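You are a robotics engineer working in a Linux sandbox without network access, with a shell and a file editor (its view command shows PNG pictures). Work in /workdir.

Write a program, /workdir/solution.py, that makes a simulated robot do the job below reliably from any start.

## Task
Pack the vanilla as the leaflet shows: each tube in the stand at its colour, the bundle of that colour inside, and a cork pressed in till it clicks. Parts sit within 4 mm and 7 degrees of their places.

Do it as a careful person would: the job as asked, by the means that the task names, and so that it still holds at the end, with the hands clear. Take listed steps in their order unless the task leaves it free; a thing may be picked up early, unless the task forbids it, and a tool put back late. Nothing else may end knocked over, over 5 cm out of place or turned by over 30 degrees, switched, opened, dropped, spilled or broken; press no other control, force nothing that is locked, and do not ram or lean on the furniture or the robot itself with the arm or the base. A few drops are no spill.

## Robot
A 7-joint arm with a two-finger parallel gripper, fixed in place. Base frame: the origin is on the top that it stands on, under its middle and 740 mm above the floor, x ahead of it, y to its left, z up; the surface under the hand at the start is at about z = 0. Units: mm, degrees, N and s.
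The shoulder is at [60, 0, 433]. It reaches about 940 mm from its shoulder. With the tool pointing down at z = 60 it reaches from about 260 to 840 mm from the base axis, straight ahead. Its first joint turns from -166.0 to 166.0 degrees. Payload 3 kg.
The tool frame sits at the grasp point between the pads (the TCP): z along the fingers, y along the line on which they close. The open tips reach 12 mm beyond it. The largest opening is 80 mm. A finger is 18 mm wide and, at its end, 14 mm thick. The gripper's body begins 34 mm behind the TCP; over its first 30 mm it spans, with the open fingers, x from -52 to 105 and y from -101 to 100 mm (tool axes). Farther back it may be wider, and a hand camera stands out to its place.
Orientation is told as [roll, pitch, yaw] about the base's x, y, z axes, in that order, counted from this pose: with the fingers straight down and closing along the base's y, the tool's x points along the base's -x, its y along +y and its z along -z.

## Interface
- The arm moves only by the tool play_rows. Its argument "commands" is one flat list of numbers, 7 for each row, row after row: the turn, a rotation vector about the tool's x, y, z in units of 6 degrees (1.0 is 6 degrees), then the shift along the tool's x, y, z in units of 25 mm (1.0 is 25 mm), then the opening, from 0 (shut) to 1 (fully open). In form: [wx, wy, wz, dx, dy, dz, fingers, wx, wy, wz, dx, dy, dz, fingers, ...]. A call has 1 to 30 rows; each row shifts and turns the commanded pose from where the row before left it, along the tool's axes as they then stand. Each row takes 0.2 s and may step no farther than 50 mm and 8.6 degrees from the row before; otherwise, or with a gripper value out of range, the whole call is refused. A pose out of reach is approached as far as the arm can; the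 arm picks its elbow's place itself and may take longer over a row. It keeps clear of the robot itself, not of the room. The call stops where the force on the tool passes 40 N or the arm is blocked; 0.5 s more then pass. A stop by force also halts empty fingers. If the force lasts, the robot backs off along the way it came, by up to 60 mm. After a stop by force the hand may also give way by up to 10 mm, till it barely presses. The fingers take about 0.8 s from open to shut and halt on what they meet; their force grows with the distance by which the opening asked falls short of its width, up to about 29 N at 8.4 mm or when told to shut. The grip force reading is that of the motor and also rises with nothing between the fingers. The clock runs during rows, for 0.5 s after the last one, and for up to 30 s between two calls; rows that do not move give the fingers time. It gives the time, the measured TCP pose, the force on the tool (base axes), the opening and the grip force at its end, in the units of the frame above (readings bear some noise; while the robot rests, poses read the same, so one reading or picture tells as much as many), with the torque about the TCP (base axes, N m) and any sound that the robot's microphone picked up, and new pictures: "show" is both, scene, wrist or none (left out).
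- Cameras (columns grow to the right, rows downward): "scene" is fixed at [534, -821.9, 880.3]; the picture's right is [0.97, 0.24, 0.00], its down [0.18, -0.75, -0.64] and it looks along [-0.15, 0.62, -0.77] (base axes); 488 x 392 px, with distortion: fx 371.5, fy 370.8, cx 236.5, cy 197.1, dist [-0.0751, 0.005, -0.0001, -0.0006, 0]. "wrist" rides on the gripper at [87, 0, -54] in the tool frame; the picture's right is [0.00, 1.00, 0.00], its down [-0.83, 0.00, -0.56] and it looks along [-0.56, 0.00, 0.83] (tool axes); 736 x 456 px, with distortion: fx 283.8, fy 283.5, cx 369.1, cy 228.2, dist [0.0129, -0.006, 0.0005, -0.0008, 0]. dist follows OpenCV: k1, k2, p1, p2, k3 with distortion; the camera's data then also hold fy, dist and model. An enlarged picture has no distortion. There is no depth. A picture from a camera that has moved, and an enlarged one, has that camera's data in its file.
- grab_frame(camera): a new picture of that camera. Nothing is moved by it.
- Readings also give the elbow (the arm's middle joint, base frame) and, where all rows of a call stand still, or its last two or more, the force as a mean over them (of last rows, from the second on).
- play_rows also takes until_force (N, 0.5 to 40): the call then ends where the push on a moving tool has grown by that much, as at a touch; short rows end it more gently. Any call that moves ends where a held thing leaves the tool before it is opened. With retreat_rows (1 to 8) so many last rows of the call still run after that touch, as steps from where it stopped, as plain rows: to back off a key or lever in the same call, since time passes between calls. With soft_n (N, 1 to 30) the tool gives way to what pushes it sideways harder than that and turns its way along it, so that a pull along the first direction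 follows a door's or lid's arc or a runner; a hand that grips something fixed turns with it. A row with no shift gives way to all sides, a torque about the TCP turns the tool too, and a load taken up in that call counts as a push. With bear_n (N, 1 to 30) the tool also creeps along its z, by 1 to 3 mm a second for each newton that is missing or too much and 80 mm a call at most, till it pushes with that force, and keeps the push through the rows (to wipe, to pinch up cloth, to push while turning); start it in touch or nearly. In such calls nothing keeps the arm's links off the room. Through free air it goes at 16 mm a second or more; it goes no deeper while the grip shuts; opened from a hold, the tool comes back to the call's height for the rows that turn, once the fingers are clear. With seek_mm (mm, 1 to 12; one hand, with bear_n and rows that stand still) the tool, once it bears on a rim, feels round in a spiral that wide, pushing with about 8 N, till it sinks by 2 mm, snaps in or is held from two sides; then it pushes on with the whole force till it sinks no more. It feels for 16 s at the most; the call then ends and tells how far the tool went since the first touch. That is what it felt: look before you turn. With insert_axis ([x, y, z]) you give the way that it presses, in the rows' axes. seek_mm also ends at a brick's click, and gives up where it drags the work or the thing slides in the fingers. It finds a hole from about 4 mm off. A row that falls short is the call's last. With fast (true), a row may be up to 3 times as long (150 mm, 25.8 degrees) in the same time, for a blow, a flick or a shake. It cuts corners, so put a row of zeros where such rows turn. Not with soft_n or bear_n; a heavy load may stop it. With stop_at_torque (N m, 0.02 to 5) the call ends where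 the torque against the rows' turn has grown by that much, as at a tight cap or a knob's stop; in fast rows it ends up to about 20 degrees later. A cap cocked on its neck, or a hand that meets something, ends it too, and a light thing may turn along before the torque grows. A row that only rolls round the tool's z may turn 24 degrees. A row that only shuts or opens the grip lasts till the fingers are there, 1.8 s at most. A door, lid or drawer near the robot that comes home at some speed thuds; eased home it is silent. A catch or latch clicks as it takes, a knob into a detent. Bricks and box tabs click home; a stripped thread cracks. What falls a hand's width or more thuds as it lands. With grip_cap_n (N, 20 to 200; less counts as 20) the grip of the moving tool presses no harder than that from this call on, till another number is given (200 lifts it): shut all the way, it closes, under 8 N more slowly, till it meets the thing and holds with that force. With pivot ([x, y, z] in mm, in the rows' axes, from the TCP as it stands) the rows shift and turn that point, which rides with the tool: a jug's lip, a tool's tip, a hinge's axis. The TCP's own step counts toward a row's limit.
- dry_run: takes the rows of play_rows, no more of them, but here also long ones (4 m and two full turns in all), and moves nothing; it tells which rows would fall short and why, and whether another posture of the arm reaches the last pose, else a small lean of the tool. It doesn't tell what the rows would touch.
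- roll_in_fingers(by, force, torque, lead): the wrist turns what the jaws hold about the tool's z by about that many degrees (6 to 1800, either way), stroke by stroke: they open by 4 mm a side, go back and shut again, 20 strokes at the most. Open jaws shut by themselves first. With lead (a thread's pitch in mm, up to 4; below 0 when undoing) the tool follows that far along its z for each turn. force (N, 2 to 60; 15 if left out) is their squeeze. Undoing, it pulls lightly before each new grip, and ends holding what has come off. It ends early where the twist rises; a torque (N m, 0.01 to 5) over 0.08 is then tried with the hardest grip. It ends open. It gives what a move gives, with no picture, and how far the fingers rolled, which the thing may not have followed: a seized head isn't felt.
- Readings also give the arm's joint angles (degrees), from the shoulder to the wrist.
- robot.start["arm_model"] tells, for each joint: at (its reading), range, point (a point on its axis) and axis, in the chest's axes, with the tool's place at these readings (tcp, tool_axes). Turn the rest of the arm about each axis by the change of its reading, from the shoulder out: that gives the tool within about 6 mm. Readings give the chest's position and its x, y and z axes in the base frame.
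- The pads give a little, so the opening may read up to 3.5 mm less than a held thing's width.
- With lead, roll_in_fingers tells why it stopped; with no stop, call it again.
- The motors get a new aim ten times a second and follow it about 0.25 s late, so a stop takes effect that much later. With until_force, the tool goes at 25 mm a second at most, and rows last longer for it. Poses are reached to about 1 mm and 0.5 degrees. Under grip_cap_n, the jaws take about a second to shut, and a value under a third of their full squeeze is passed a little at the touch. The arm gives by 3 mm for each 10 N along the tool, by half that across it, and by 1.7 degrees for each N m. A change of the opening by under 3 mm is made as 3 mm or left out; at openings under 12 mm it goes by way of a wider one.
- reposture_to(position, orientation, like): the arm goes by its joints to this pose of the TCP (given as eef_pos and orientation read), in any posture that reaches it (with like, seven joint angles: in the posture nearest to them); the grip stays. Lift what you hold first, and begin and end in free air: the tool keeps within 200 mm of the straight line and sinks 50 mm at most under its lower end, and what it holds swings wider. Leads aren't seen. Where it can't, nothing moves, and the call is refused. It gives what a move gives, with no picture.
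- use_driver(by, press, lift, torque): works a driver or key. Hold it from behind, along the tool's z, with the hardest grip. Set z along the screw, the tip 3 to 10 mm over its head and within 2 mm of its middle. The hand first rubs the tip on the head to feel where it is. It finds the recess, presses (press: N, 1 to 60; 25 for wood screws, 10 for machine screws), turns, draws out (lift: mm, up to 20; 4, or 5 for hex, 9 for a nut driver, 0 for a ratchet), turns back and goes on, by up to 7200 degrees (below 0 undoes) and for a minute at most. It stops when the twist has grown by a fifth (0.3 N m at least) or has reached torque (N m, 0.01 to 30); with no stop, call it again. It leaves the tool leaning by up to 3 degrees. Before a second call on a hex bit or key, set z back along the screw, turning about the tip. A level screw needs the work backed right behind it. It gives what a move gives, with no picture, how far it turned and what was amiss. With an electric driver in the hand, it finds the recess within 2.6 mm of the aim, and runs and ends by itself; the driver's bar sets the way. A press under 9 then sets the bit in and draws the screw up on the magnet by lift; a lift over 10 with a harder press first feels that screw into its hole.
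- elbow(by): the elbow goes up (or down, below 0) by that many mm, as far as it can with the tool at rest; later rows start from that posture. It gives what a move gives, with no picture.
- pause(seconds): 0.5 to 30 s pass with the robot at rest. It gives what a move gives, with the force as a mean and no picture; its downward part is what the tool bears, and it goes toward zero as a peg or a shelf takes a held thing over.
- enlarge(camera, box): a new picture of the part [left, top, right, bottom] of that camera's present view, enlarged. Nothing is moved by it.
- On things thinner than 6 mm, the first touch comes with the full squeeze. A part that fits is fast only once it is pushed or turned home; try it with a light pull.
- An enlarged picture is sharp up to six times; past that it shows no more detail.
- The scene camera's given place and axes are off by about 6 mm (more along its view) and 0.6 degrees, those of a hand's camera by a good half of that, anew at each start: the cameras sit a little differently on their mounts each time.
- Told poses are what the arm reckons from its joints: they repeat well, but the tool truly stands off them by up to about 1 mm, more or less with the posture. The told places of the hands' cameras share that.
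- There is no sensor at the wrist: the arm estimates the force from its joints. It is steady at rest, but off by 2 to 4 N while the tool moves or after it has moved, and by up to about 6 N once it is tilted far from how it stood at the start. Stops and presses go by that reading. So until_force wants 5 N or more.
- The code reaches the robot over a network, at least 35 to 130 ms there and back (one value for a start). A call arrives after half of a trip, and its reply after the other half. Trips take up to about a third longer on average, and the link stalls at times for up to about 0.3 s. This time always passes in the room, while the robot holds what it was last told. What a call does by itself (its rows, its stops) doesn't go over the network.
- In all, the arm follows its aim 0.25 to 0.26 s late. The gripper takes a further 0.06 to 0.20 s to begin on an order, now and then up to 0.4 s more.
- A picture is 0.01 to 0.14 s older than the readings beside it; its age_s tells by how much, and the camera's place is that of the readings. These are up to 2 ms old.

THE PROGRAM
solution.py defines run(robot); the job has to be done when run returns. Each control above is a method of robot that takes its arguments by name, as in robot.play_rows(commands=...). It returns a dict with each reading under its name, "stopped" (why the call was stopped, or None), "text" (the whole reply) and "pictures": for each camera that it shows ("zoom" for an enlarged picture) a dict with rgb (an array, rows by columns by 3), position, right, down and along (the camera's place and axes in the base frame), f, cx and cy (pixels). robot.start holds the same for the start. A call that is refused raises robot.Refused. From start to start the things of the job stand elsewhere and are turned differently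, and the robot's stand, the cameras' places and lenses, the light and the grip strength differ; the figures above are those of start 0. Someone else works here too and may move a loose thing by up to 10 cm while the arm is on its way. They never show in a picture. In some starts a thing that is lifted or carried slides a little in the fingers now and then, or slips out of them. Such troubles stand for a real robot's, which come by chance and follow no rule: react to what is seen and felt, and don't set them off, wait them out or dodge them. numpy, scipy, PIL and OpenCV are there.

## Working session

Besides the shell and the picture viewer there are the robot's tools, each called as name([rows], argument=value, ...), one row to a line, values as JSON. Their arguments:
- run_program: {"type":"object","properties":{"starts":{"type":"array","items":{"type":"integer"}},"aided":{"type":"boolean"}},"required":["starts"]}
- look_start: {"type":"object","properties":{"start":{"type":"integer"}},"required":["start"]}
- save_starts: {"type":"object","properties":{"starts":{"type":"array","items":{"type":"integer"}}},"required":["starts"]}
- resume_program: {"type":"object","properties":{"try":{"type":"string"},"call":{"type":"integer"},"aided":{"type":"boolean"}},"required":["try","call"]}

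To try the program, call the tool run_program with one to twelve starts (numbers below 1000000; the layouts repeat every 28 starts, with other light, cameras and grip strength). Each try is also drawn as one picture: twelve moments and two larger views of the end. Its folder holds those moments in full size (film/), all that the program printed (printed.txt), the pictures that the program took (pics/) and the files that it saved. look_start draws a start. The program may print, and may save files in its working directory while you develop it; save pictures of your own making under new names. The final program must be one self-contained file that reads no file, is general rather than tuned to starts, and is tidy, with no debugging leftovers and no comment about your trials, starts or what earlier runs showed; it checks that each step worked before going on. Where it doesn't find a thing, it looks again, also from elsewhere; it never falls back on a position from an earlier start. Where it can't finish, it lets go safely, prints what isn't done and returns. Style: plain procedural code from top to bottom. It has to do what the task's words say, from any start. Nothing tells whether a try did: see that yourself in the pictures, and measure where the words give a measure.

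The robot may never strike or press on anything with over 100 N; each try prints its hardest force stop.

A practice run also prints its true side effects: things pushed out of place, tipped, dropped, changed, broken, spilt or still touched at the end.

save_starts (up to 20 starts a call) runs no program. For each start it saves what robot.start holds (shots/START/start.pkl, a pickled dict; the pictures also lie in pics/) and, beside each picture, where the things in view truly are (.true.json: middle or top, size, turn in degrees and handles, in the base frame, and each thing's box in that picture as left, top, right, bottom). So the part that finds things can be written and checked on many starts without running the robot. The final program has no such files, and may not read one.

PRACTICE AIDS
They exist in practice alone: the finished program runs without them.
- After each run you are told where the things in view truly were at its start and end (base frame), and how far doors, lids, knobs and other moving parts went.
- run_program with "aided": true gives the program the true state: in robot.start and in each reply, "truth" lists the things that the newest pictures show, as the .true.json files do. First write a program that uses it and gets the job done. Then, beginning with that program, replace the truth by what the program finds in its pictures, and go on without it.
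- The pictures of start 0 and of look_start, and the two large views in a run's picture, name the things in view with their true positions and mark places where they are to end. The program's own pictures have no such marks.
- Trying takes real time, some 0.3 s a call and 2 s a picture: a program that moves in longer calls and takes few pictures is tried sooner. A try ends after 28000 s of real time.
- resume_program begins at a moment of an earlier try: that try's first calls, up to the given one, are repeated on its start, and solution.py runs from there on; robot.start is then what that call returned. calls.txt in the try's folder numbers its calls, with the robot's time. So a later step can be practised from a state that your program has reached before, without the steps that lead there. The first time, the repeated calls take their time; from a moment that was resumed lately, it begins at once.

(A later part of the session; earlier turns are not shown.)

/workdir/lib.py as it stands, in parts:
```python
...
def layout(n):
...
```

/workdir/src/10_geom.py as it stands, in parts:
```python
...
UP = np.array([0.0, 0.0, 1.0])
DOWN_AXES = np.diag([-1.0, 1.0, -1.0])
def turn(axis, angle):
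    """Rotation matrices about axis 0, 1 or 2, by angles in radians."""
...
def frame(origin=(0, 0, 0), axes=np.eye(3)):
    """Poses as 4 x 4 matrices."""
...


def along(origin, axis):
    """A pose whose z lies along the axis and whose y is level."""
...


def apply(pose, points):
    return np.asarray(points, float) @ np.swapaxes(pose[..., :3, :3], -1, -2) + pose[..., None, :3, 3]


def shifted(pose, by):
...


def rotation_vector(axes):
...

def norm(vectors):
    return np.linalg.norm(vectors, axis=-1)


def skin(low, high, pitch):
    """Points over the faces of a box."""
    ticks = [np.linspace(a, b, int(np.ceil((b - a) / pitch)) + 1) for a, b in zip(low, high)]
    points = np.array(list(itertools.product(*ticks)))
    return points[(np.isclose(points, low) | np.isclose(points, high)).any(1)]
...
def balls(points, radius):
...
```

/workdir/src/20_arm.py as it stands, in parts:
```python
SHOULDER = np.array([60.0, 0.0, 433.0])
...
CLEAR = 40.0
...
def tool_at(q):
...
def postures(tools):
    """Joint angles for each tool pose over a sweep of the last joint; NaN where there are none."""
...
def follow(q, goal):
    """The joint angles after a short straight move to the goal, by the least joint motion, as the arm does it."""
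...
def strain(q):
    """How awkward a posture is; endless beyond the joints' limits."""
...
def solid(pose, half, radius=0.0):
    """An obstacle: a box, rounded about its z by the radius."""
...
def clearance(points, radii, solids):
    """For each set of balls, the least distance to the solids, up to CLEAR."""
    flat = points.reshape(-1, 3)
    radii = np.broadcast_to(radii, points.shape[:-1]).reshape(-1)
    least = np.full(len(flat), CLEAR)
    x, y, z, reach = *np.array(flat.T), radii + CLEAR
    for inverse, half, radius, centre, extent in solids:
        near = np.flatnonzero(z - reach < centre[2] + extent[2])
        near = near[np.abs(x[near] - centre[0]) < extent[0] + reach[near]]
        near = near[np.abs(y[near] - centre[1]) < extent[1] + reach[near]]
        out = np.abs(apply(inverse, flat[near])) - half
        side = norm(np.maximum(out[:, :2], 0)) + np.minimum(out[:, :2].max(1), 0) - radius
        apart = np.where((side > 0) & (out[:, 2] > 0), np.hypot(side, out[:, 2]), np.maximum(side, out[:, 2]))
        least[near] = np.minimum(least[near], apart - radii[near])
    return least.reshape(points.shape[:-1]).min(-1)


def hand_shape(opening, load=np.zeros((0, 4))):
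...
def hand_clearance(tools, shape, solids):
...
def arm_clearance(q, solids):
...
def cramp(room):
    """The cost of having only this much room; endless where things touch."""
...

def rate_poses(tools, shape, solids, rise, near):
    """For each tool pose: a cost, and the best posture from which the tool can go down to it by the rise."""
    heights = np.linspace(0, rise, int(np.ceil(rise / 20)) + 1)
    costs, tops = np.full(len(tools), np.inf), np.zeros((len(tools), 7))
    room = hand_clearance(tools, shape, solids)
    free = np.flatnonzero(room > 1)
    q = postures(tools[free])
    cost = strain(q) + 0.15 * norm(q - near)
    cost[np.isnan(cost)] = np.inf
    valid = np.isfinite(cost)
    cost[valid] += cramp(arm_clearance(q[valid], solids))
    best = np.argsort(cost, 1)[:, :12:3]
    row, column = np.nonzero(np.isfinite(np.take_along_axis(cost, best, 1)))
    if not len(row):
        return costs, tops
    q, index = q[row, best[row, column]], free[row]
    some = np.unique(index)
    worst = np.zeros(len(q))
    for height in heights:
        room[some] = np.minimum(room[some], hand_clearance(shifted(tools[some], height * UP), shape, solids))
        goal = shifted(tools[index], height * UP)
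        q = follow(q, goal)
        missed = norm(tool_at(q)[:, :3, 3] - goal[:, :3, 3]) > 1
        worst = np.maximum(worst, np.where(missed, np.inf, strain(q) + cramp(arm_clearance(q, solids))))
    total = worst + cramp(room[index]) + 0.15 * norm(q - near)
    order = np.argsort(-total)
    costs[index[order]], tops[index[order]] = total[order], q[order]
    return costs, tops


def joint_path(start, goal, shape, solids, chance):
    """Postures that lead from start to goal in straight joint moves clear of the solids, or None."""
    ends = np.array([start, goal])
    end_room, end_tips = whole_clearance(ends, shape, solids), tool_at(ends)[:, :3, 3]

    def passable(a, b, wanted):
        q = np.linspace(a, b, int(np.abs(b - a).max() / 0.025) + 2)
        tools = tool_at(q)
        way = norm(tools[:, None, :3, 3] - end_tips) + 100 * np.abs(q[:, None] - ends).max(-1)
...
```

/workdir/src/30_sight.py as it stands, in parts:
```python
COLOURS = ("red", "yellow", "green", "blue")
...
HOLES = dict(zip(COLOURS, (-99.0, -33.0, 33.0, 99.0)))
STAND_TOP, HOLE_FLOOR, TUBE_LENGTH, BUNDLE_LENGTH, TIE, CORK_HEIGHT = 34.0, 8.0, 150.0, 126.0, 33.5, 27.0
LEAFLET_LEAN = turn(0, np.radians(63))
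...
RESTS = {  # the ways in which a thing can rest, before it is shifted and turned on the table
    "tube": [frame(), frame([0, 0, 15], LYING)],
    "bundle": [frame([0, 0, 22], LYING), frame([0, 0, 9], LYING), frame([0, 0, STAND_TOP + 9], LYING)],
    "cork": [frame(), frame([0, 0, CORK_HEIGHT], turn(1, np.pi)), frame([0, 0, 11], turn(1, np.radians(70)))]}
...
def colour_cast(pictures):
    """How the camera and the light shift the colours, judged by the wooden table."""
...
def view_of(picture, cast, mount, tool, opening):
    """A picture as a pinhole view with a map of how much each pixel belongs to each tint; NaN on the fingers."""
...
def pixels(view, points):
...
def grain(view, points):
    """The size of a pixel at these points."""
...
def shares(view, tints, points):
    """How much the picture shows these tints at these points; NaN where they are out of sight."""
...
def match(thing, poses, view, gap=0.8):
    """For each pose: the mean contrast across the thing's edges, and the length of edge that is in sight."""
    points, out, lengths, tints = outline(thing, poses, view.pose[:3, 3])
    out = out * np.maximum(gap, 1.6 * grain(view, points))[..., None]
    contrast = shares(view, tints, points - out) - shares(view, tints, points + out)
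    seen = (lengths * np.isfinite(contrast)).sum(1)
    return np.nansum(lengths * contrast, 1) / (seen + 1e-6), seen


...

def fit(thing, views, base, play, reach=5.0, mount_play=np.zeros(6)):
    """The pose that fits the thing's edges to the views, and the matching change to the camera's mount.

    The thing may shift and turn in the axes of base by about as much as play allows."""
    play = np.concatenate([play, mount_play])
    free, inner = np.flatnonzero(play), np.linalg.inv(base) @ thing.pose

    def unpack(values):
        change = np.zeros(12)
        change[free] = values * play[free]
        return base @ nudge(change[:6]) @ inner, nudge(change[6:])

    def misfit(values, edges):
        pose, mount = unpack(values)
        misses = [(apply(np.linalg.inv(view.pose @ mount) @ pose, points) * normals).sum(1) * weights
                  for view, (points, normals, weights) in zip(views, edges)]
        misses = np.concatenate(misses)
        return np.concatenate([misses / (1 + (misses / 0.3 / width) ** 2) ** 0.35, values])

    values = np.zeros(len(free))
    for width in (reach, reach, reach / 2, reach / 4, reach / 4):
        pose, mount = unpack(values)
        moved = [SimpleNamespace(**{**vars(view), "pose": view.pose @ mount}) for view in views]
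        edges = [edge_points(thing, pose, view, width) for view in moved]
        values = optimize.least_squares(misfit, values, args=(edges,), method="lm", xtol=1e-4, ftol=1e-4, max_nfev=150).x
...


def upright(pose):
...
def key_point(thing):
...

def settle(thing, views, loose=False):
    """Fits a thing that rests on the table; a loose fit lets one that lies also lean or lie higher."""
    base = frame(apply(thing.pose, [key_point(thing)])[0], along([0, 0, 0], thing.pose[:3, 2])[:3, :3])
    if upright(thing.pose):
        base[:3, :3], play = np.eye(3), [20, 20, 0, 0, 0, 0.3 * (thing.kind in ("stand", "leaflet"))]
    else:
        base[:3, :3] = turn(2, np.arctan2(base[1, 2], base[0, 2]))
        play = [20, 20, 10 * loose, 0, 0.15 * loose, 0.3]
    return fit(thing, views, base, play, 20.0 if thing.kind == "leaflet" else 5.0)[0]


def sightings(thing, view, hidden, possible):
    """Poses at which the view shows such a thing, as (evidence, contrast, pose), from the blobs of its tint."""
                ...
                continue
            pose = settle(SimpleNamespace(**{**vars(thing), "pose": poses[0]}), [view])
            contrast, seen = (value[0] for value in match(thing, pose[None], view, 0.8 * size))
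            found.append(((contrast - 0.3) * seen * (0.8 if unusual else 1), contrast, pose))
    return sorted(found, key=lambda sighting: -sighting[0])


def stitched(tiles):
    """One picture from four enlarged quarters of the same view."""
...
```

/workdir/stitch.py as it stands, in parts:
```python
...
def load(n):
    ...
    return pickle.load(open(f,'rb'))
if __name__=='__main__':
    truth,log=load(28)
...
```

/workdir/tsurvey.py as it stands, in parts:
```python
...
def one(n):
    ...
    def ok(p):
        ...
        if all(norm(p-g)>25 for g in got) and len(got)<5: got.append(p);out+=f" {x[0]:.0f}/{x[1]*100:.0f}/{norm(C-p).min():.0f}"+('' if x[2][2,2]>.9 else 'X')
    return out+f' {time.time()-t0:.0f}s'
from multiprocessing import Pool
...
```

View /workdir/v/m.png

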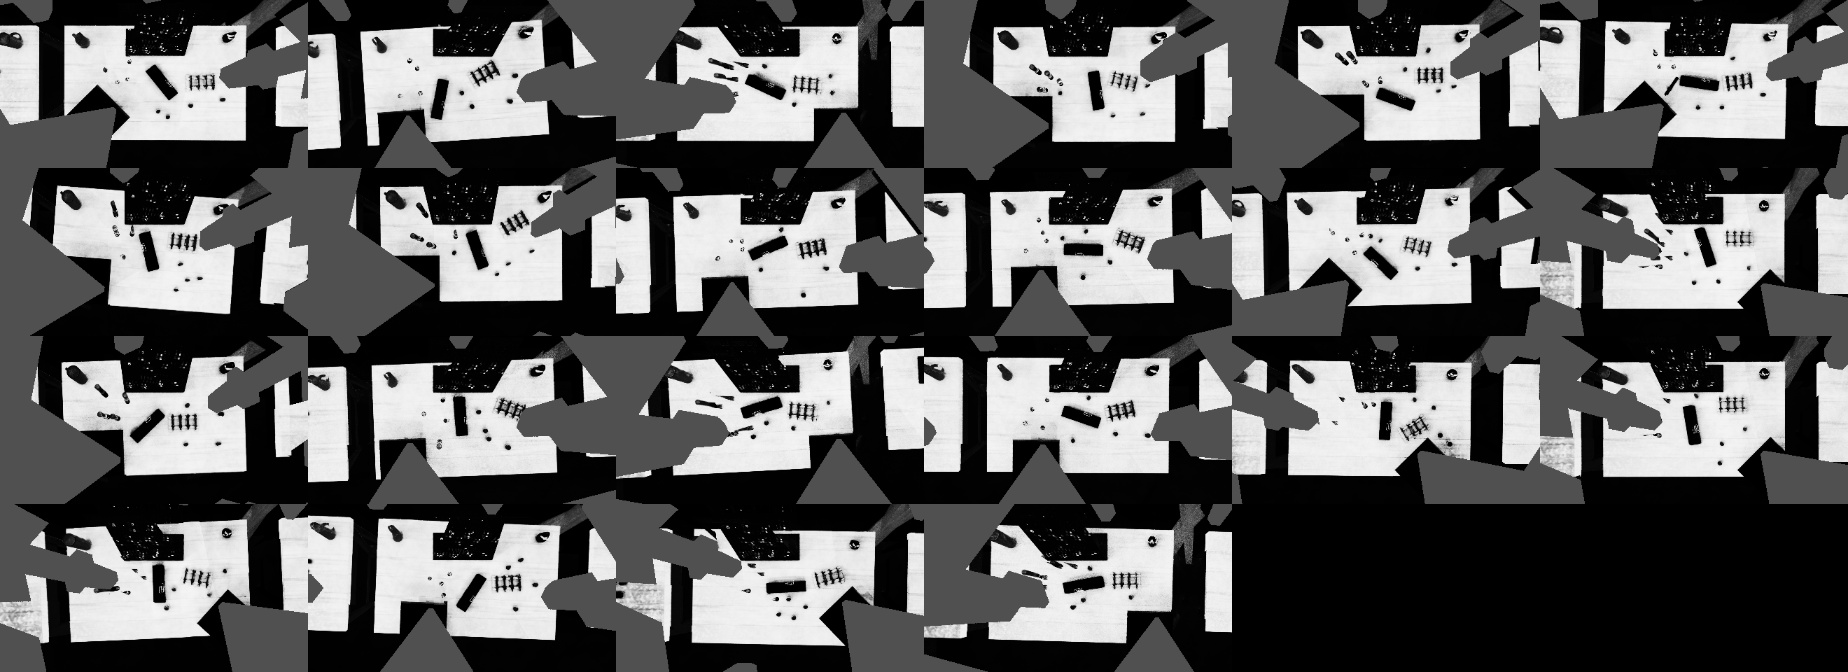

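```bash
cd /workdir
python3 - <<'EOF'
s=open('src/20_arm.py').read()
a=s.index('def rate_poses');b=s.index('def joint_path')
s=s[:a]+'''def rate_poses(tools, shape, solids, near, legs=()):
    """For each tool pose: a cost, and the best posture at the far end of the first leg.

    The legs are straight moves from the poses that have to be possible too."""
    costs, entries = np.full(len(tools), np.inf), np.zeros((len(tools), 7))
    legs = [np.broadcast_to(leg, (len(tools), 3)) for leg in legs]
    room = hand_clearance(tools, shape, solids)
    for leg, share in itertools.product(legs, (0.25, 0.5, 0.75, 1)):
        free = room > 1
        room[free] = np.minimum(room[free], hand_clearance(shifted(tools[free], share * leg[free]), shape, solids))
    free = np.flatnonzero(room > 1)
    q = postures(tools[free])
    cost = np.nan_to_num(strain(q) + 0.15 * norm(q - near), nan=np.inf, posinf=np.inf)
    valid = np.isfinite(cost)
    cost[valid] += cramp(arm_clearance(q[valid], solids))
    best = np.argsort(cost, 1)[:, :12:3]
    row, column = np.nonzero(np.isfinite(np.take_along_axis(cost, best, 1)))
    if not len(row):
        return costs, entries
    index, chosen = free[row], q[row, best[row, column]]
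    worst, q = strain(chosen) + cramp(arm_clearance(chosen, solids)), chosen
    for leg in legs[::-1]:
        q = chosen
        for share in (1 / 3, 2 / 3, 1):
            goal = shifted(tools[index], share * leg[index])
            q = follow(q, goal)
            missed = norm(tool_at(q)[:, :3, 3] - goal[:, :3, 3]) > 1
            worst = np.maximum(worst, np.where(missed, np.inf, strain(q) + cramp(arm_clearance(q, solids))))
    total = worst + cramp(room[index]) + 0.15 * norm(q - near)
    order = np.argsort(-total)
    costs[index[order]], entries[index[order]] = total[order], q[order]
    return costs, entries


'''+s[b:]
s=s.replace("return least.reshape(points.shape[:-1]).min(-1)","return least.reshape(points.shape[:-1]).min(-1, initial=CLEAR)")
open('src/20_arm.py','w').write(s)
s=open('src/10_geom.py').read()
s=s.replace('''def apply(pose, points):''','''def aligned(pose, goal):
    """The pose brought to the goal's origin and, by the least turn, to its z axis."""
    least = Rotation.align_vectors([goal[:3, 2]], [pose[:3, 2]])[0].as_matrix()
    return frame(goal[:3, 3], least @ pose[:3, :3])


def apply(pose, points):''')
s=s.replace('''def norm(vectors):
    return np.linalg.norm(vectors, axis=-1)
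''','''def norm(vectors):
    return np.linalg.norm(vectors, axis=-1)


def apart(a, b):
    """How far two poses differ: their distance, with each degree of turn counted as a millimetre."""
    return norm(a[:3, 3] - b[:3, 3]) + np.degrees(norm(rotation_vector(a[:3, :3].T @ b[:3, :3])))
''')
open('src/10_geom.py','w').write(s)
s=open('src/20_arm.py').read()
s=s.replace("apart = np.where","gap = np.where").replace("apart - radii","gap - radii")
open('src/20_arm.py','w').write(s)
s=open('src/30_sight.py').read()
s=s.replace('''    out = out * np.maximum(gap, 1.6 * grain(view, points))[..., None]
    contrast = shares(view, tints, points - out) - shares(view, tints, points + out)''','''    out = out * np.maximum(gap, 1.5 * grain(view, points))[..., None]
    contrast = shares(view, tints, points - out) - shares(view, tints, points + 1.5 * out)''')
s=s.replace('''def settle(thing, views, loose=False):
    """Fits a thing that rests on the table; a loose fit lets one that lies also lean or lie higher."""
    base = frame(apply(thing.pose, [key_point(thing)])[0], along([0, 0, 0], thing.pose[:3, 2])[:3, :3])
    if upright(thing.pose):
        base[:3, :3], play = np.eye(3), [20, 20, 0, 0, 0, 0.3 * (thing.kind in ("stand", "leaflet"))]
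    else:
        base[:3, :3] = turn(2, np.arctan2(base[1, 2], base[0, 2]))
        play = [20, 20, 10 * loose, 0, 0.15 * loose, 0.3]
    return fit(thing, views, base, play, 20.0 if thing.kind == "leaflet" else 5.0)[0]
''','''def settle(thing, pose, view, loose=False):
    """Fits a resting thing to the view, as (evidence, contrast, pose); a loose fit lets it also lean or lie higher."""
    base = frame(apply(pose, [key_point(thing)])[0], turn(2, np.arctan2(pose[1, 2], pose[0, 2])))
    turns = thing.kind in ("stand", "leaflet") or not upright(pose)
    size = 10 if thing.kind == "leaflet" else 1
    play = [20, 20, 10 * loose, 0, 0.15 * loose, 0.3 * turns]
    pose = fit(thing, pose, [view], base, play, 3 + 2 * size)[0]
    contrast, seen = (value[0] for value in match(thing, pose[None], view, 0.8 * size))
    return (contrast - 0.3) * seen, contrast, pose
''')
s=s.replace('''            pose = settle(SimpleNamespace(**{**vars(thing), "pose": poses[0]}), [view])
            contrast, seen = (value[0] for value in match(thing, pose[None], view, 0.8 * size))
            found.append(((contrast - 0.3) * seen * (0.8 if unusual else 1), contrast, pose))
''','''            evidence, contrast, pose = settle(thing, poses[0], view)
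            found.append((evidence * (0.85 if unusual else 1), contrast, pose))
            if not upright(rest) and thing.kind != "cork" and contrast > 0.3 and grain(view, spot) < 1.2:
                evidence, contrast, pose = settle(thing, pose, view, loose=True)
                found.append((evidence * 0.75, contrast, pose))
''')
s=s.replace("def fit(thing, views, base, play,","def fit(thing, pose, views, base, play,").replace("np.linalg.inv(base) @ thing.pose","np.linalg.inv(base) @ pose")
s=s.replace('''        pose, mount = unpack(values)
        misses = [(apply(np.linalg.inv(view.pose @ mount) @ pose, points)''','''        tried, mount = unpack(values)
        misses = [(apply(np.linalg.inv(view.pose @ mount) @ tried, points)''')
open('src/30_sight.py','w').write(s)
EOF
cat > src/40_move.py <<'EOF'
BODIES = {  # each round thing's extent along its axis, and its radius
    "tube": (0, TUBE_LENGTH, 15), "bundle": (-BUNDLE_LENGTH / 2, BUNDLE_LENGTH / 2, 9.5), "cork": (0, CORK_HEIGHT, 17),
    "mug": (0, 97, 78), "orange": (0, 72, 40)}
FIXTURES = [  # the table, the robot's plate with its foot and post, and the robot's trunk
    solid(frame([0, 0, -50]), [3000, 3000, 50]), solid(frame([-30, 45, 85]), [180, 165, 15]),
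    solid(frame([0, 0, 35]), [0, 0, 35], 100), solid(frame([-160, 170, 700]), [0, 0, 600], 32),
    solid(frame([20, 0, 130]), [40, 25, 30], 72), solid(frame([60, 0, 215]), [0, 0, 115], 66),
    solid(frame([60, 0, 415]), [0, 0, 85], 105)]


def obstacles(job, but=None):
    """All that is known to stand about, as solids."""
    sheet = job.leaflet.pose
    solids = FIXTURES + [
        solid(sheet @ frame(axes=LEAFLET_LEAN) @ frame([0, 149, -26]), [213, 151, 30]),
        solid(sheet @ frame([0, 165, 133]), [213, 32, 133]), solid(sheet @ frame([0, 300, 600]), [2000, 100, 800]),
        solid(shifted(job.stand.pose, STAND_TOP / 2 * UP), [135, 38, STAND_TOP / 2])]
    for thing in job.things:
        if thing.bed is not None:
            solids += [solid(thing.bed @ frame([0, 0, 3]), [60, 30, 4])]
            solids += [solid(thing.bed @ frame([x, 0, 7]), [7, 34, 7]) for x in (-TIE, TIE)]
        if thing.pose is not None and not thing.held and thing is not but:
            low, high, radius = BODIES[thing.kind]
            solids.append(solid(thing.pose @ frame([0, 0, (low + high) / 2]), [0, 0, (high - low) / 2], radius))
    return solids


def load_shape(job):
    """Balls, in the tool's axes, that fill what the hand holds."""
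    for thing in job.things:
        if thing.held:
            low, high, radius = BODIES[thing.kind]
            line = np.linspace(low + 0.7 * radius, high - 0.7 * radius, 12)[:, None] * UP
            return balls(apply(np.linalg.inv(thing.grip), line), radius + 1)
    return np.zeros((0, 4))


def note(job, reply):
    """Takes over the readings of a reply and tells whether the move ran to its end."""
    axes = Rotation.from_euler("xyz", reply["orientation"], degrees=True).as_matrix() @ DOWN_AXES
    job.tool, job.q = frame(reply["eef_pos"], axes), np.radians(reply["joint angles"])
    job.width, job.push = reply["gripper_width"], reply["contact_force"][2]
    job.heard += str(reply.get("heard", ""))
    for thing in job.things:
        if thing.held:
            thing.pose = job.tool @ np.linalg.inv(thing.grip)
            if job.opening == 0 and job.width < 6:
                lose(thing)
                raise RuntimeError(f"the {thing.name} slipped out of the fingers")
    return not reply.get("stopped")


def lose(thing):
    """Forgets where a thing is, but not where to begin looking for it."""
    thing.last, thing.pose, thing.held, thing.placed = thing.pose[:3, 3], None, False, False


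def play(job, rows, **options):
    rows = np.column_stack([rows, np.full(len(rows), job.opening / 80)])
    return all(note(job, job.robot.play_rows(commands=rows[first:first + 30].ravel().tolist(), **options))
               for first in range(0, len(rows), 30))


def set_fingers(job, opening):
    job.opening = opening
    play(job, np.zeros((1, 6)))


def glide(job, goal, step=15.0, **options):
    """Moves the tool straight to the goal, by at most the step in each row; tells whether it got there."""
    twist, way = rotation_vector(job.tool[:3, :3].T @ goal[:3, :3]), goal[:3, 3] - job.tool[:3, 3]
    count = int(max(norm(way) / step, np.degrees(norm(twist)) / 4)) + 1
    axes = job.tool[:3, :3] @ Rotation.from_rotvec(np.outer(np.arange(count) / count, twist)).as_matrix()
    rows = np.column_stack([np.tile(np.degrees(twist) / 6, (count, 1)), way @ axes / 25]) / count
    return play(job, np.vstack([rows, np.zeros(6)]), **options)


def swing(job, goal):
    """Moves the arm by its joints to a posture, in stretches short enough to be gone straight."""
    for q in np.linspace(job.q, goal, int(np.abs(goal - job.q).max() / 0.9) + 2)[1:]:
        tool = tool_at(q)
        orientation = Rotation.from_matrix(tool[:3, :3] @ DOWN_AXES).as_euler("xyz", degrees=True)
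        try:
            reply = job.robot.reposture_to(position=tool[:3, 3].tolist(), orientation=orientation.tolist(),
                                           like=np.degrees(q).tolist())
        except job.robot.Refused as refusal:
            raise RuntimeError(f"a move was refused: {refusal}") from refusal
        if not note(job, reply):
            raise RuntimeError(f"a move was stopped: {reply['stopped']}")


def travel(job, goal):
    """Takes the arm to a posture, round all that stands about."""
    way = joint_path(job.q, goal, hand_shape(job.width, load_shape(job)), obstacles(job), job.chance)
    if way is None:
        raise RuntimeError("there is no free way for the arm")
    for posture in way:
        swing(job, posture)
    play(job, np.zeros((1, 6)))
EOF
cat > src/50_look.py <<'EOF'
CAMERA = np.array([87.0, 0.0, -54.0])
QUARTERS = ([0, 0, 376, 233], [360, 0, 736, 233], [0, 223, 376, 456], [360, 223, 736, 456])
SURVEY_BEARINGS = (55, 0, -55, -90, -28, 28, 90)
SEATS = {"tube": HOLE_FLOOR, "bundle": HOLE_FLOOR + 6 + BUNDLE_LENGTH / 2, "cork": HOLE_FLOOR + TUBE_LENGTH - 12}
HUES = dict(zip(COLOURS, ([1, 0, 0], [0, -1, 0], [-0.7, -0.7, 0], [-0.6, 0.8, 0])))


def new_thing(kind, colour=None):
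    return SimpleNamespace(kind=kind, colour=colour, name=f"{colour} {kind}" if colour else kind, slot=colour, pose=None,
                           last=None, grain=np.inf, bed=None, grip=None, held=False, placed=False)


def seat(job, thing):
    """The pose in which a thing is to end."""
    return job.stand.pose @ frame([HOLES[thing.slot], 0, SEATS[thing.kind]])


def spot_of(thing, pose):
    return apply(pose, [key_point(thing)])[0]


def on_table(job, point):
    """Whether a thing of the job can be here: over this table, and neither in nor behind the leaflet."""
    x, y, z = apply(np.linalg.inv(job.leaflet.pose), [point])[0]
    return abs(x) < 720 and -650 < y < 230 and not (abs(x) < 212 and y > z / 2 - 8)


def snap(job):
    picture = job.robot.grab_frame(camera="wrist")["pictures"]["wrist"]
    return view_of(picture, job.cast, job.mount, job.tool, job.width)


def track_stand(job, view):
    """Brings the stand's pose up to date and tells whether the view shows it well."""
    stand = job.stand
    evidence, _, pose = settle(stand, stand.pose, view)
    if evidence < 120:
        near = sightings(stand, view, [], lambda spot: norm(spot - spot_of(stand, stand.pose)) < 200)
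        evidence, _, pose = near[0] if near else (0, 0, None)
    if evidence < 120:
        return False
    if grain(view, pose[:3, 3]) < 1.4 or apart(pose, stand.pose) > 6:
        stand.pose = pose
    for thing in job.things:
        if thing.placed:
            thing.pose = seat(job, thing)
    return True


def take_sighting(thing, pose, view):
    """Sets a thing's pose from a sighting, unless a closer look has already shown it on that line of sight."""
    spot = spot_of(thing, pose)
    if thing.pose is not None:
        offset = norm(pixels(view, spot) - pixels(view, spot_of(thing, thing.pose))) * grain(view, spot)
        if offset < 10 and grain(view, spot) > 1.3 * thing.grain:
            return
        if thing.kind == "bundle" and pose[:3, 2] @ thing.pose[:3, 2] < 0:
            pose = pose @ frame(axes=DOWN_AXES)
        pose = aligned(thing.pose, pose)
    thing.pose, thing.grain = pose, grain(view, spot)
    if thing.kind == "bundle":
        bed = frame([*pose[:2, 3], 0], turn(2, np.arctan2(pose[1, 2], pose[0, 2])))
        thing.bed = bed if 17 < pose[2, 3] < 28 and abs(pose[2, 2]) < 0.08 else None


def notice(job, view):
    """Brings the poses of the loose things up to date, and returns those that the view shows."""
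    track_stand(job, view)
    hidden = [job.stand] + [thing for thing in job.things if thing.held or thing.placed]
    loose = [thing for thing in job.things if not (thing.held or thing.placed)]
    seen = []
    for name in sorted({thing.name for thing in loose}):
        alike = [thing for thing in loose if thing.name == name]
        poses = []
        for evidence, contrast, pose in sightings(alike[0], view, hidden, lambda spot: on_table(job, spot)):
            fresh = all(norm(spot_of(alike[0], pose) - spot_of(alike[0], other)) > 28 for other in poses)
            if evidence > 15 and contrast > 0.42 and fresh and len(poses) < len(alike):
                poses.append(pose)
        pairs = sorted((30 if thing.pose is None else norm(spot_of(thing, pose) - spot_of(thing, thing.pose)), k, j)
                       for k, pose in enumerate(poses) for j, thing in enumerate(alike))
        while pairs and pairs[0][0] < 150:
            _, k, j = pairs[0]
            take_sighting(alike[j], poses[k], view)
            seen.append(alike[j])
            pairs = [pair for pair in pairs if pair[1] != k and pair[2] != j]
    return seen


def look(job, points, distance, slant, earlier=(), but=None):
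    """A view of the points from about this far and this slant, from another side than the earlier views."""
    points, solids = np.array(points, float), obstacles(job)
    bearings, slants = (grid.ravel() for grid in np.meshgrid(np.radians(np.arange(0, 360, 15)), np.radians([-12, 0, 14])))
    axes = turn(2, bearings) @ turn(1, -np.radians(slant - 26) - slants) @ DOWN_AXES
    eyes = points.mean(0) - distance * axes @ turn(1, np.radians(-26)) @ UP
    costs, entries = rate_poses(frame(eyes - axes @ CAMERA, axes), hand_shape(job.width, load_shape(job)), solids, job.q)
    lines = points[:, None] + np.linspace(0.06, 0.9, 24)[:, None] * (eyes[:, None, None] - points[:, None])
    costs += 6 * (clearance(lines, 0.0, obstacles(job, but)) < 4).mean(1) + 3 * np.abs(slants) + job.chance.uniform(0, 0.2, len(costs))
    for view in earlier:
        costs += 1.5 * (1 + axes[:, :, 1] @ view.pose[:3, 0]) ** 2
    if not np.isfinite(costs.min()):
        raise RuntimeError("no pose gives that view")
    travel(job, entries[costs.argmin()])
    return snap(job)


def stand_marks(job):
    return apply(job.stand.pose, [[x, -28, STAND_TOP + 2] for x in HOLES.values()])


def survey(job):
    """Looks over the table from high up; finds the stand and the leaflet, and returns the pictures."""
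    glide(job, shifted(job.tool, max(1, 450 - job.tool[2, 3]) * UP), 35)
    side, shots = 1 if job.tool[1, 3] > 0 else -1, []
    for bearing in SURVEY_BEARINGS:
        swing(job, np.radians([side * bearing, -25, 0, 117, 0, 104, 0]))
        play(job, np.zeros((2, 6)))
        tiles = [job.robot.enlarge(camera="wrist", box=box)["pictures"]["zoom"] for box in QUARTERS]
        shots.append((stitched(tiles), job.tool))
        if len(shots) < 3:
            continue
        job.cast = colour_cast([picture for picture, _ in shots])
        views = [view_of(picture, job.cast, job.mount, tool, job.width) for picture, tool in shots]
        for thing, reach in ((job.stand, 1000), (job.leaflet, 650)):
            middle = np.zeros(3) if thing is job.stand else job.stand.pose[:3, 3]
            found = [sighting for view in views for sighting in sightings(thing, view, [], lambda spot: norm(spot - middle) < reach)]
            evidence, _, pose = max(found, key=lambda sighting: sighting[0], default=(0, 0, None))
            if evidence < 180:
                break
            thing.pose = pose
        else:
            return views
    raise RuntimeError("the stand and the leaflet are nowhere to be seen")


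def calibrate(job, views):
    """Finds how the wrist camera really sits from three sides of the stand, and takes stock of all the views."""
    sides = []
    for distance in (330, 250, 290, 330, 290, 330):
        view = look(job, apply(job.stand.pose, [[0, -15, STAND_TOP]]), distance, 26, sides)
        before = job.stand.pose
        if track_stand(job, view):
            sides = sides + [view] if apart(before, job.stand.pose) < 25 else [view]
        if len(sides) == 3:
            break
    else:
        raise RuntimeError("the stand can't be seen from close by")
    stand = job.stand
    stand.pose, job.mount = fit(stand, stand.pose, sides, stand.pose, [20, 20, 0, 0, 0, 0.3], 8, [3, 3, 3, 0.007, 0.007, 0.007])
    for view in views + sides:
        view.pose = view.pose @ job.mount
        notice(job, view)


def search(job, wanted):
    """Looks over the table, part by part and from two sides, until the wanted things are found."""
    spots = apply(job.leaflet.pose, [[x, y, 0] for x in (-450, -150, 150, 450) for y in (-440, -150)] + [[-380, 80, 0], [380, 80, 0]])
    start = job.stand.pose[:3, 3] if wanted[0].last is None else wanted[0].last * [1, 1, 0]
    spots = [start] + sorted(spots, key=lambda spot: norm(spot - start))
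    views = [[] for _ in spots]
    for _, k in itertools.product(range(2), range(len(spots))):
        if all(thing.pose is not None for thing in wanted):
            break
        try:
            views[k].append(look(job, [spots[k] + 40 * UP], 400, 32, views[k]))
            notice(job, views[k][-1])
        except RuntimeError as trouble:
            print(f"While searching: {trouble}.")
    return all(thing.pose is not None for thing in wanted)


def find(job, thing):
    """Gets a close look at a loose thing, wherever it is by now."""
    for _ in range(3):
        views = []
        while thing.pose is not None and len(views) < 2:
            views.append(look(job, [spot_of(thing, thing.pose)], 250 + 100 * len(views), 34, views, thing))
            if any(thing is other for other in notice(job, views[-1])):
                return
        if thing.pose is not None:
            lose(thing)
        if not search(job, [thing]):
            break
    raise LookupError(f"the {thing.name} is nowhere to be seen")


def measure_load(job, thing, view):
    """Finds how the held thing sits between the fingers: it may have slid or turned there."""
    base = frame(job.tool[:3, 3], thing.pose[:3, :3])
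    inner = np.linalg.inv(base) @ thing.pose
    slide = 12 if thing.kind == "cork" else 45
    across, lengthwise, tilt = (grid.ravel() for grid in np.meshgrid(
        np.arange(-9, 10, 3), np.arange(-slide, slide + 1, 3), np.radians(np.arange(-45, 46, 2.5))))
    poses = base @ frame(axes=turn(1, tilt)) @ frame(np.column_stack([across, 0 * tilt, lengthwise])) @ inner
    contrast, seen = match(thing, poses, view, 1.5)
    likely = (contrast - 0.2) * seen * np.exp(-np.abs(across) / 40 - np.abs(lengthwise) / 150 - np.abs(tilt) / 2)
    fits = []
    for pose in [thing.pose] + list(poses[np.argsort(-likely)[:3]]):
        pose = fit(thing, pose, [view], frame(job.tool[:3, 3], pose[:3, :3]), [1.0, 0, 3, 0, 0.1, 0], 3)[0]
        contrast, seen = (value[0] for value in match(thing, pose[None], view, 0.5))
        fits.append(((contrast - 0.2) * seen * (0.85 if fits else 1), pose))
    evidence, pose = max(fits, key=lambda entry: entry[0])
    if evidence > 10:
        thing.pose, thing.grip = pose, np.linalg.inv(pose) @ job.tool
    return evidence > 10


def shows_seated(job, thing, view):
    """Whether the view shows the thing in its place in the stand."""
    pose = seat(job, thing)
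    if thing.kind != "bundle":
        _, contrast, fitted = settle(thing, pose, view)
        return contrast > 0.3 and apart(fitted, pose) < 4
    towards = view.pose[:3, 3] - pose[:3, 3]
    front = along(pose[:3, 3], UP) @ frame(axes=turn(2, np.arctan2(towards[1], towards[0])))
    u, v = pixels(view, apply(front, [[8, y, TIE + z] for z in range(-20, 21, 2) for y in (-4, 0, 4)])).T
    hue = ndimage.map_coordinates(view.features @ HUES[thing.colour], [v, u], order=1, cval=np.nan).reshape(-1, 3).mean(1)
    return hue[6:15].max() - max(hue[:6].min(), hue[15:].min()) > 0.08


def confirm(job, things):
    """Looks at the stand, from more sides if need be, and returns those of the things that don't show in their places."""
    views = []
    while things and len(views) < 3:
        spots = [spot_of(thing, seat(job, thing)) + TIE * UP * (thing.kind == "bundle") for thing in things]
        views.append(look(job, np.vstack([stand_marks(job), spots, spots]), 310, 36, views, things[0]))
        notice(job, views[-1])
        things = [thing for thing in things if not shows_seated(job, thing, views[-1])]
    return things
EOF
cat > src/60_job.py <<'EOF'
RIM = HOLE_FLOOR + TUBE_LENGTH
BACK_OFF = 55.0
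SPINS = frame(axes=turn(2, np.radians(np.arange(0, 360, 12))))
WIDTHS = {"tube": 29.5, "bundle": 18.0, "cork": 33.5}
OPENINGS = {"tube": (54, 42), "bundle": (36, 28), "cork": (56, 44)}
GRIPS = {  # cost, the tool's lean from the thing's axis, and the TCP's place across and along that axis
    "tube": [(abs(lean) / 30, lean, 0, 128) for lean in (0, -15, -30, -42, -54)]
            + [(2 + abs(lean + 50) / 20, lean, -3, 122) for lean in (-45, -60, -75)],
    "bundle": [(extra + abs(lean + 45) / 20, lean, across, height) for lean in (-45, -33, -60, -75, -90)
               for extra, across, height in ((0, -8.5, 34), (2, -6, 50), (3, -6, 12))],
    "cork": [(abs(lean) / 25, lean, 0, 25) for lean in (0, 15, -15, 30, -30, 45, -45)]
            + [(3 + abs(lean) / 25, lean, -6 * np.sign(lean), 20) for lean in (50, -50, 70, -70, 90)]
            + [(3, lean, 0, 13) for lean in (130, -130)]}


def destination(job, thing):
    """Where a thing goes: its pose, the height of the mouth that it enters, and how low the TCP may go."""
    return SimpleNamespace(pose=seat(job, thing), mouth=STAND_TOP if thing.kind == "tube" else RIM,
                           lowest=RIM + 19 if thing.kind == "bundle" else 0, final=True)


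def height_to_clear(thing, pose, mouth):
    """How far a thing at this pose has to rise for its underside to come level with the mouth."""
    low, high, radius = BODIES[thing.kind]
    return mouth - pose[2, 3] - min(low * pose[2, 2], high * pose[2, 2]) + radius * norm(pose[:2, 2])


def plan_taking(job, thing, pose, grip, solids):
    """The best way to get this grip on a thing at this pose, as (cost, tool pose, posture before it, opening)."""
    ends = [pose[:3, 2], -pose[:3, 2]] if thing.kind == "bundle" else [pose[:3, 2]]
    tools = (along(pose[:3, 3], ends)[:, None] @ SPINS @ grip).reshape(-1, 4, 4)
    for extra, opening in enumerate(OPENINGS[thing.kind]):
        costs, entries = rate_poses(tools, hand_shape(opening), solids, job.q, (-BACK_OFF * tools[:, :3, 2], 60 * UP))
        costs += extra + job.chance.uniform(0, 0.1, len(costs))
        if np.isfinite(costs.min()):
            break
    return costs.min(), tools[costs.argmin()], entries[costs.argmin()], opening


def plan_putting(job, thing, goal, grip, solids):
    """The best way to bring a thing in this grip to the goal, as (cost, posture above it)."""
    tools = along(goal.pose[:3, 3], goal.pose[:3, 2]) @ SPINS @ grip
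    lifts = np.maximum(0, goal.lowest - tools[:, 2, 3])
    tools = shifted(tools, lifts[:, None] * UP)
    rises = (height_to_clear(thing, goal.pose, goal.mouth) + 30 - lifts)[:, None] * UP
    costs, entries = rate_poses(tools, hand_shape(WIDTHS[thing.kind] + 12), solids, job.q, (rises, -BACK_OFF * tools[:, :3, 2]))
    costs[lifts > (np.inf if goal.final else 6)] = np.inf
    return costs.min(), entries[costs.argmin()]


def plan_carrying(job, thing, pose, goal):
    """The best grip for taking a thing from this pose to the goal, with the plan for taking it; or None."""
    solids, best, plan = obstacles(job, thing), np.inf, None
    for cost, lean, across, height in sorted(GRIPS[thing.kind]):
        if cost + 4 > best:
            break
        grip = frame([across, 0, height], turn(1, np.radians(lean)) @ DOWN_AXES)
        taking, tool, entry, opening = plan_taking(job, thing, pose, grip, solids)
        if cost + taking < best:
            cost += taking + plan_putting(job, thing, goal, grip, solids)[0]
            if cost < best:
                best, plan = cost, SimpleNamespace(grip=grip, tool=tool, entry=entry, opening=opening, goal=goal)
    return plan


def layovers(job, thing):
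    """Free places on the table, well within reach, where a thing may be put down to be taken anew."""
    solids, rests = obstacles(job, thing)[1:], [rest for rest in RESTS[thing.kind] if rest[2, 3] < 16]
    spots = apply(job.leaflet.pose, job.chance.uniform([-480, -500, 0], [480, -40, 0], (400, 3)))
    room = clearance(spots[:, None] + 5 * UP, 120.0, solids)
    for spot in spots[np.argsort(np.abs(norm(spots - SHOULDER * [1, 1, 0]) - 480) - 4 * room)[:24]]:
        pose = frame(spot, turn(2, job.chance.uniform(0, 2 * np.pi))) @ rests[job.chance.integers(len(rests))]
        middle = apply(pose, [np.mean(BODIES[thing.kind][:2]) * UP])[0]
        yield SimpleNamespace(pose=shifted(pose, (spot - middle) * [1, 1, 0]), mouth=15, lowest=18, final=False)


def plan_move(job, thing):
    """A plan that brings a loose thing to its place, or else to a layover from which it can get there."""
    plan = plan_carrying(job, thing, thing.pose, destination(job, thing))
    for layover in layovers(job, thing):
        if plan:
            break
        plan = plan_carrying(job, thing, thing.pose, layover)
        if plan and not plan_carrying(job, thing, layover.pose, destination(job, thing)):
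            plan = None
    if not plan:
        raise RuntimeError(f"the hand can't get at the {thing.name}")
    return plan


def take(job, thing):
    """Picks a loose thing up and returns the goal that the grip suits."""
    find(job, thing)
    for _ in range(4):
        plan = plan_move(job, thing)
        held_at = np.linalg.inv(thing.pose) @ plan.tool
        set_fingers(job, plan.opening)
        travel(job, plan.entry)
        if not any(thing is other for other in notice(job, snap(job))):
            raise RuntimeError(f"the {thing.name} isn't where it was")
        tool = thing.pose @ held_at
        ways_in = shifted(np.tile(tool, (6, 1, 1)), np.outer(np.linspace(0, -BACK_OFF, 6), tool[:3, 2]))
        if apart(tool, plan.tool) < 12 and hand_clearance(ways_in, hand_shape(plan.opening), obstacles(job, thing)).min() > 0:
            break
    else:
        raise RuntimeError(f"the {thing.name} doesn't show in one place twice")
    arrived = glide(job, ways_in[3], 12) and glide(job, tool, 4, until_force=8)
    if not arrived and apart(job.tool, tool) > 5:
        raise RuntimeError(f"the fingers met something on the way to the {thing.name}")
    set_fingers(job, 0)
    if abs(job.width - WIDTHS[thing.kind]) > 4:
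        set_fingers(job, plan.opening)
        raise RuntimeError(f"the fingers didn't close on the {thing.name}")
    thing.held, thing.grip = True, plan.grip
    glide(job, shifted(job.tool, 60 * UP), 10)
    return plan.goal


def hover(job, thing, goal):
    """Brings the held thing over the goal, and returns the tool pose that sets it there."""
    for _ in range(4):
        cost, entry = plan_putting(job, thing, goal, thing.grip, obstacles(job))
        if not np.isfinite(cost):
            raise RuntimeError(f"the {thing.name} can't be put there as it is held")
        travel(job, entry)
        grip, before, view = thing.grip, goal.pose, snap(job)
        if not measure_load(job, thing, view):
            raise RuntimeError(f"the {thing.name} doesn't show between the fingers")
        if goal.final and track_stand(job, view):
            goal.pose = seat(job, thing)
        if apart(grip, thing.grip) + apart(before, goal.pose) < 10:
            tool = aligned(thing.pose, goal.pose) @ thing.grip
            return shifted(tool, max(0, goal.lowest - tool[2, 3]) * UP)
    raise RuntimeError(f"the {thing.name} doesn't keep still in the fingers")


def put(job, thing, goal):
    """Lowers the held thing into its goal, and lets go once it is in."""
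    tool = hover(job, thing, goal)
    depth = height_to_clear(thing, tool @ np.linalg.inv(thing.grip), goal.mouth)
    glide(job, shifted(tool, (depth + 5) * UP), 5, until_force=8)
    if goal.final and thing.kind == "bundle":
        glide(job, tool, 4, until_force=6)
        home = job.tool[2, 3] - tool[2, 3] < depth / 2
    else:
        for seeking in (False, True):
            if seeking:
                play(job, np.zeros((5, 6)), bear_n=8, seek_mm=5, insert_axis=(-UP @ job.tool[:3, :3]).tolist())
                tool = shifted(job.tool, (goal.pose[2, 3] - thing.pose[2, 3]) * UP)
            glide(job, shifted(tool, -5 * UP * goal.final), 2, until_force=7)
            measure_load(job, thing, snap(job))
            home = abs(thing.pose[2, 3] - goal.pose[2, 3]) < (4.5 if goal.final else 12)
            if home or not goal.final or thing.pose[2, 3] < goal.pose[2, 3]:
                break
    if not home:
        raise RuntimeError(f"the {thing.name} didn't go in")
    thing.held, thing.placed, thing.pose, thing.grain = False, goal.final, goal.pose, np.inf
    set_fingers(job, WIDTHS[thing.kind] + 12)
    glide(job, job.tool @ frame(-BACK_OFF * UP), 12)


def press(job, cork):
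    """Presses a cork that sits in its tube home with the shut fingers; tells whether it clicked."""
    tools = seat(job, cork) @ SPINS @ frame((CORK_HEIGHT + 12) * UP, DOWN_AXES)
    set_fingers(job, 0)
    costs, entries = rate_poses(tools, hand_shape(0), obstacles(job, cork), job.q, (35 * UP,))
    if not np.isfinite(costs.min()):
        raise RuntimeError("the hand can't get over the cork")
    travel(job, entries[costs.argmin()])
    tool = tools[costs.argmin()]
    glide(job, shifted(tool, 14 * UP), 8)
    glide(job, shifted(tool, -3 * UP), 2, until_force=7)
    while "snap" not in job.heard and job.push < 34 and job.tool[2, 3] > tool[2, 3] - 4:
        if not play(job, [[0, 0, 0, 0, 0, 1.5 / 25], [0] * 6]):
            break
    glide(job, shifted(job.tool, 55 * UP), 12)
    return "snap" in job.heard


def recover(job):
    """Gets the hand out of a tight spot, straight up, and gives what fell the time to come to rest."""
    try:
        if job.tool[2, 3] < 260:
            glide(job, shifted(job.tool, 50 * UP), 10)
        note(job, job.robot.pause(seconds=2))
    except RuntimeError as trouble:
        print(f"While backing off: {trouble}.")


def set_aside(job, thing):
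    """Puts the held thing down on a free part of the table."""
    for layover in layovers(job, thing):
        if np.isfinite(plan_putting(job, thing, layover, thing.grip, obstacles(job))[0]):
            return put(job, thing, layover)
    raise RuntimeError(f"there is no place to put the {thing.name} down")


def pack(job, thing):
    """Brings one thing to its place, with fresh attempts after setbacks; tells whether it is there."""
    failures, goal = 0, None
    for _ in range(12):
        try:
            if not thing.held and not thing.placed:
                failures, goal, job.heard = 0, take(job, thing), ""
            if thing.held and failures >= 3:
                set_aside(job, thing)
            elif thing.held:
                put(job, thing, goal)
            if thing.placed:
                clicked = thing.kind != "cork" or "snap" in job.heard or press(job, thing)
                if confirm(job, [thing]):
                    lose(thing)
                elif clicked:
                    return True
        except RuntimeError as trouble:
            print(f"Setback: {trouble}.")
            failures += 1
            recover(job)
        except LookupError as trouble:
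            print(f"Setback: {trouble}.")
            break
    return False


def run(robot):
    tubes, bundles = ([new_thing(kind, colour) for colour in COLOURS] for kind in ("tube", "bundle"))
    corks = [new_thing("cork") for _ in COLOURS]
    parts = tubes + bundles + corks
    job = SimpleNamespace(robot=robot, stand=new_thing("stand"), leaflet=new_thing("leaflet"), mount=np.eye(4), opening=80,
                          things=parts + [new_thing("mug"), new_thing("orange")], heard="", chance=np.random.default_rng(0))
    note(job, robot.start)
    calibrate(job, survey(job))
    search(job, parts)
    for cork, colour in zip(corks, COLOURS):
        cork.slot = colour
    for thing in parts:
        if not pack(job, thing):
            print(f"Not done: the {thing.name}.")
            return
    print("Unconfirmed:", [thing.name for thing in confirm(job, tubes + corks)])
EOF
cat > tplan.py <<'EOF'
from lib import *
def world(n):
    job=SimpleNamespace(stand=new_thing('stand'),leaflet=new_thing('leaflet'),things=[],chance=np.random.default_rng(0),q=np.radians([0,-25,0,117,0,104,0]))
    seen=[]
    for t in layout(n):
        nm=t['name'];c=np.array(t['centre'],float);R=turn(2,np.radians(t['yaw']))
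        if any(nm==a and norm(c-b)<10 for a,b in seen): continue
        seen.append((nm,c));col=nm.split()[0]
        if 'stand' in nm: job.stand.pose=frame([*c[:2],0],R)
        elif 'leaflet' in nm: job.leaflet.pose=frame([*c[:2],0],R)@frame([0,-96.5,0])
        elif 'tube' in nm:
            th=new_thing('tube',col);th.pose=frame([*c[:2],0]);job.things.append(th)
            if t['tilt']>45: d=R[:,1]*-1 if (R[:,1]*-1)@(np.array([300,-100,0])-c)>0 else R[:,1];th.pose=along(c-75*d,d)
        elif 'bundle' in nm:
            th=new_thing('bundle',col);th.pose=along(c,R[:,1]);th.bed=frame([*c[:2],0],R@turn(2,np.pi/2));job.things.append(th)
        elif 'cork' in nm: th=new_thing('cork');th.pose=frame([*c[:2],0]);job.things.append(th)
    if job.leaflet.pose is None:
        m=[k for k in N if k%28==n]
        if not m: return None
        job.leaflet.pose=pickle.load(open(f'/tmp/cal{m[0]}.pkl','rb'))[2]['leaflet']
        if n==25: return None
    for c,col in zip([t for t in job.things if t.kind=='cork'],COLOURS): c.slot=col
    job.parts=sorted(job.things,key=lambda t:(['tube','bundle','cork'].index(t.kind),COLOURS.index(t.slot)))
    return job
def one(n):
    job=world(n)
    if job is None: return f'{n} no leaflet'
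    out=f'{n}:';t0=time.time()
    for th in job.parts:
        p=plan_carrying(job,th,th.pose,destination(job,th))
        if p:
            lean=np.degrees(rotation_vector(p.grip[:3,:3]@DOWN_AXES)[1]);c1=plan_taking(job,th,th.pose,p.grip,obstacles(job,th))[0];c2=plan_putting(job,th,p.goal,p.grip,obstacles(job,th))[0]
            out+=f" {lean:.0f}"+(f"h{p.grip[2,3]:.0f}" if p.grip[2,3] not in(128,34,25) else '')+f"/{c1:.0f}/{c2:.0f}"
        else:
            try: plan_move(job,th);out+=' LAY'
            except RuntimeError: out+=' NONE'
        th.pose=seat(job,th);th.placed=True
        if th.slot=='blue': out+=' |'
    return out+f' {time.time()-t0:.0f}s'
if __name__=='__main__':
    from multiprocessing import Pool
    with Pool(2) as p:
        for o in p.imap(one,[int(a) for a in sys.argv[1:]] or range(28)): print(o,flush=True)
EOF
export OMP_NUM_THREADS=1 OPENBLAS_NUM_THREADS=1; time python3 tplan.py 2>&1 | tail -32
```

```text
0: 0/1/0 0/3/0 0/3/0 0/3/0 | -45/3/3 -45/3/3 -45/3/3 -45/3/3 | 0/1/2 0/1/2 0/1/2 -15/1/2 | 11s
1: 0/1/3 -42/1/1 -15/3/1 0/0/1 | -45/3/3 -45/3/3 -45/3/3 -45/3/3 | 30/1/3 -30/2/2 -15/1/2 -15/1/2 | 10s
2: 0/0/0 0/0/0 -15/0/1 -30/0/1 | -45/3/3 -45/3/3 -45/3/3 -45/3/3 | 0/1/2 0/3/2 0/1/2 0/2/2 | 8s
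3: 0/1/0 0/3/0 0/2/0 0/1/0 | -45/4/3 -60/3/2 -45/3/3 -60/3/2 | 0/1/2 -15/2/2 0/1/2 -15/1/2 | 9s
4: 0/3/0 0/1/1 0/1/2 0/0/3 | -90/2/1 -90/2/2 -90/2/2 -45/4/3 | 0/1/2 0/1/2 0/1/3 -15/1/3 | 10s
5: 0/2/0 0/3/1 NONE 0/0/3 | -45/3/3 -45/3/3 -45/3/3 -45/3/3 | 0/1/2 0/2/2 0/1/3 15/1/3 | 26s
6: 0/0/0 0/0/0 0/3/0 0/1/0 | -45/3/3 -45/4/3 -45/3/3 -45/4/3 | 0/1/2 0/1/2 0/1/2 0/1/2 | 10s
7: 0/0/0 0/2/0 0/3/0 0/3/0 | -90/2/1 -45/3/3 -90h12/3/2 -45/3/3 | 0/2/2 0/1/2 0/1/2 0/1/2 | 10s
8: -15/1/2 0/2/1 0/3/0 0/3/0 | -45/3/3 -45/4/3 -45/3/3 -45/3/3 | -30/2/2 0/1/3 NONE 0/1/2 | 36s
9: -15/1/2 -15/3/1 0/2/1 0/0/0 | -45/4/3 -75/3/2 -45/4/3 -90/2/2 | 15/1/3 -15/2/2 0/1/2 0/1/2 | 12s
10: 0/1/3 0/1/3 -15/2/1 0/2/1 | -45/4/3 -90/2/1 -45/4/3 -90/2/2 | -15/1/3 -15/1/2 -15/1/2 0/1/2 | 15s
11: 0/0/0 0/0/0 0/0/0 0/0/0 | -60/3/3 -90/2/2 -60/3/2 -60/3/2 | 0/1/2 0/1/2 -15/2/2 0/1/2 | 17s
12: 0/0/0 0/3/1 -15/3/1 0/1/3 | -45/3/3 -45/3/3 -45/3/3 -45/3/3 | 0/1/2 0/1/2 15/2/2 -15/1/2 | 11s
13: 0/0/0 0/2/1 -15/1/2 0/0/3 | -45/3/3 -45/4/3 -45/3/3 -45/3/3 | 0/1/2 0/1/2 -15/1/2 30/2/2 | 11s
14: 0/3/0 0/3/0 0/2/0 0/0/0 | -45/4/3 -45/4/3 -45/4/3 -45/4/3 | 0/1/2 0/1/2 0/1/2 0/1/2 | 9s
15: -15/0/0 0/0/0 0/0/0 -42/1/1 | -60/3/3 -45/4/3 -45/3/3 -60/3/3 | 0/1/2 0/1/2 0/1/2 0/2/2 | 7s
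16: 0/1/0 0/3/1 -42/2/1 -15/1/2 | -45/3/3 -45/4/3 -45/3/3 -45/3/3 | 0/1/2 0/1/2 15/2/2 0/1/3 | 10s
17 no leaflet
18: 0/0/2 0/0/1 0/0/1 0/0/0 | -45/3/3 -90/5/2 -45/3/3 -60/3/2 | 0/1/3 -15/2/2 0/1/2 0/3/2 | 13s
19: 0/0/0 0/0/0 0/0/0 NONE | -60/3/2 -75/3/2 -60/3/2 -75/3/2 | 0/1/2 0/2/2 0/2/2 0/1/2 | 47s
20 no leaflet
21: 0/1/0 0/1/0 0/0/0 0/3/0 | -90/2/2 -45/4/3 -45/3/3 -45/3/3 | 0/1/2 0/2/2 0/1/2 -15/1/2 | 10s
22: 0/0/0 0/0/0 0/0/0 0/0/0 | -45/3/3 -45/4/3 -45/3/3 -60/3/3 | 0/1/2 0/2/2 45/2/2 0/1/2 | 13s
23: -15/1/2 -15/2/1 -15/4/1 0/3/0 | -45/3/3 -45/4/3 -45/3/3 -45/4/3 | -30/1/2 -15/1/3 0/1/2 0/1/2 | 12s
24: 0/0/1 0/0/0 0/0/0 0/0/0 | -60/3/2 -60/3/2 -60/3/2 -45/3/3 | 0/1/2 0/2/2 0/1/2 0/1/2 | 13s
25: 0/0/0 -30/2/0 -15/0/0 0/0/0 | -45/3/3 -60/3/3 -45/3/3 -45/3/3 | 15/2/2 0/1/2 0/2/2 0/1/2 | 10s
26 no leaflet
27 no leaflet
real	2m50.777s
user	5m21.768s
sys	0m3.420s
```

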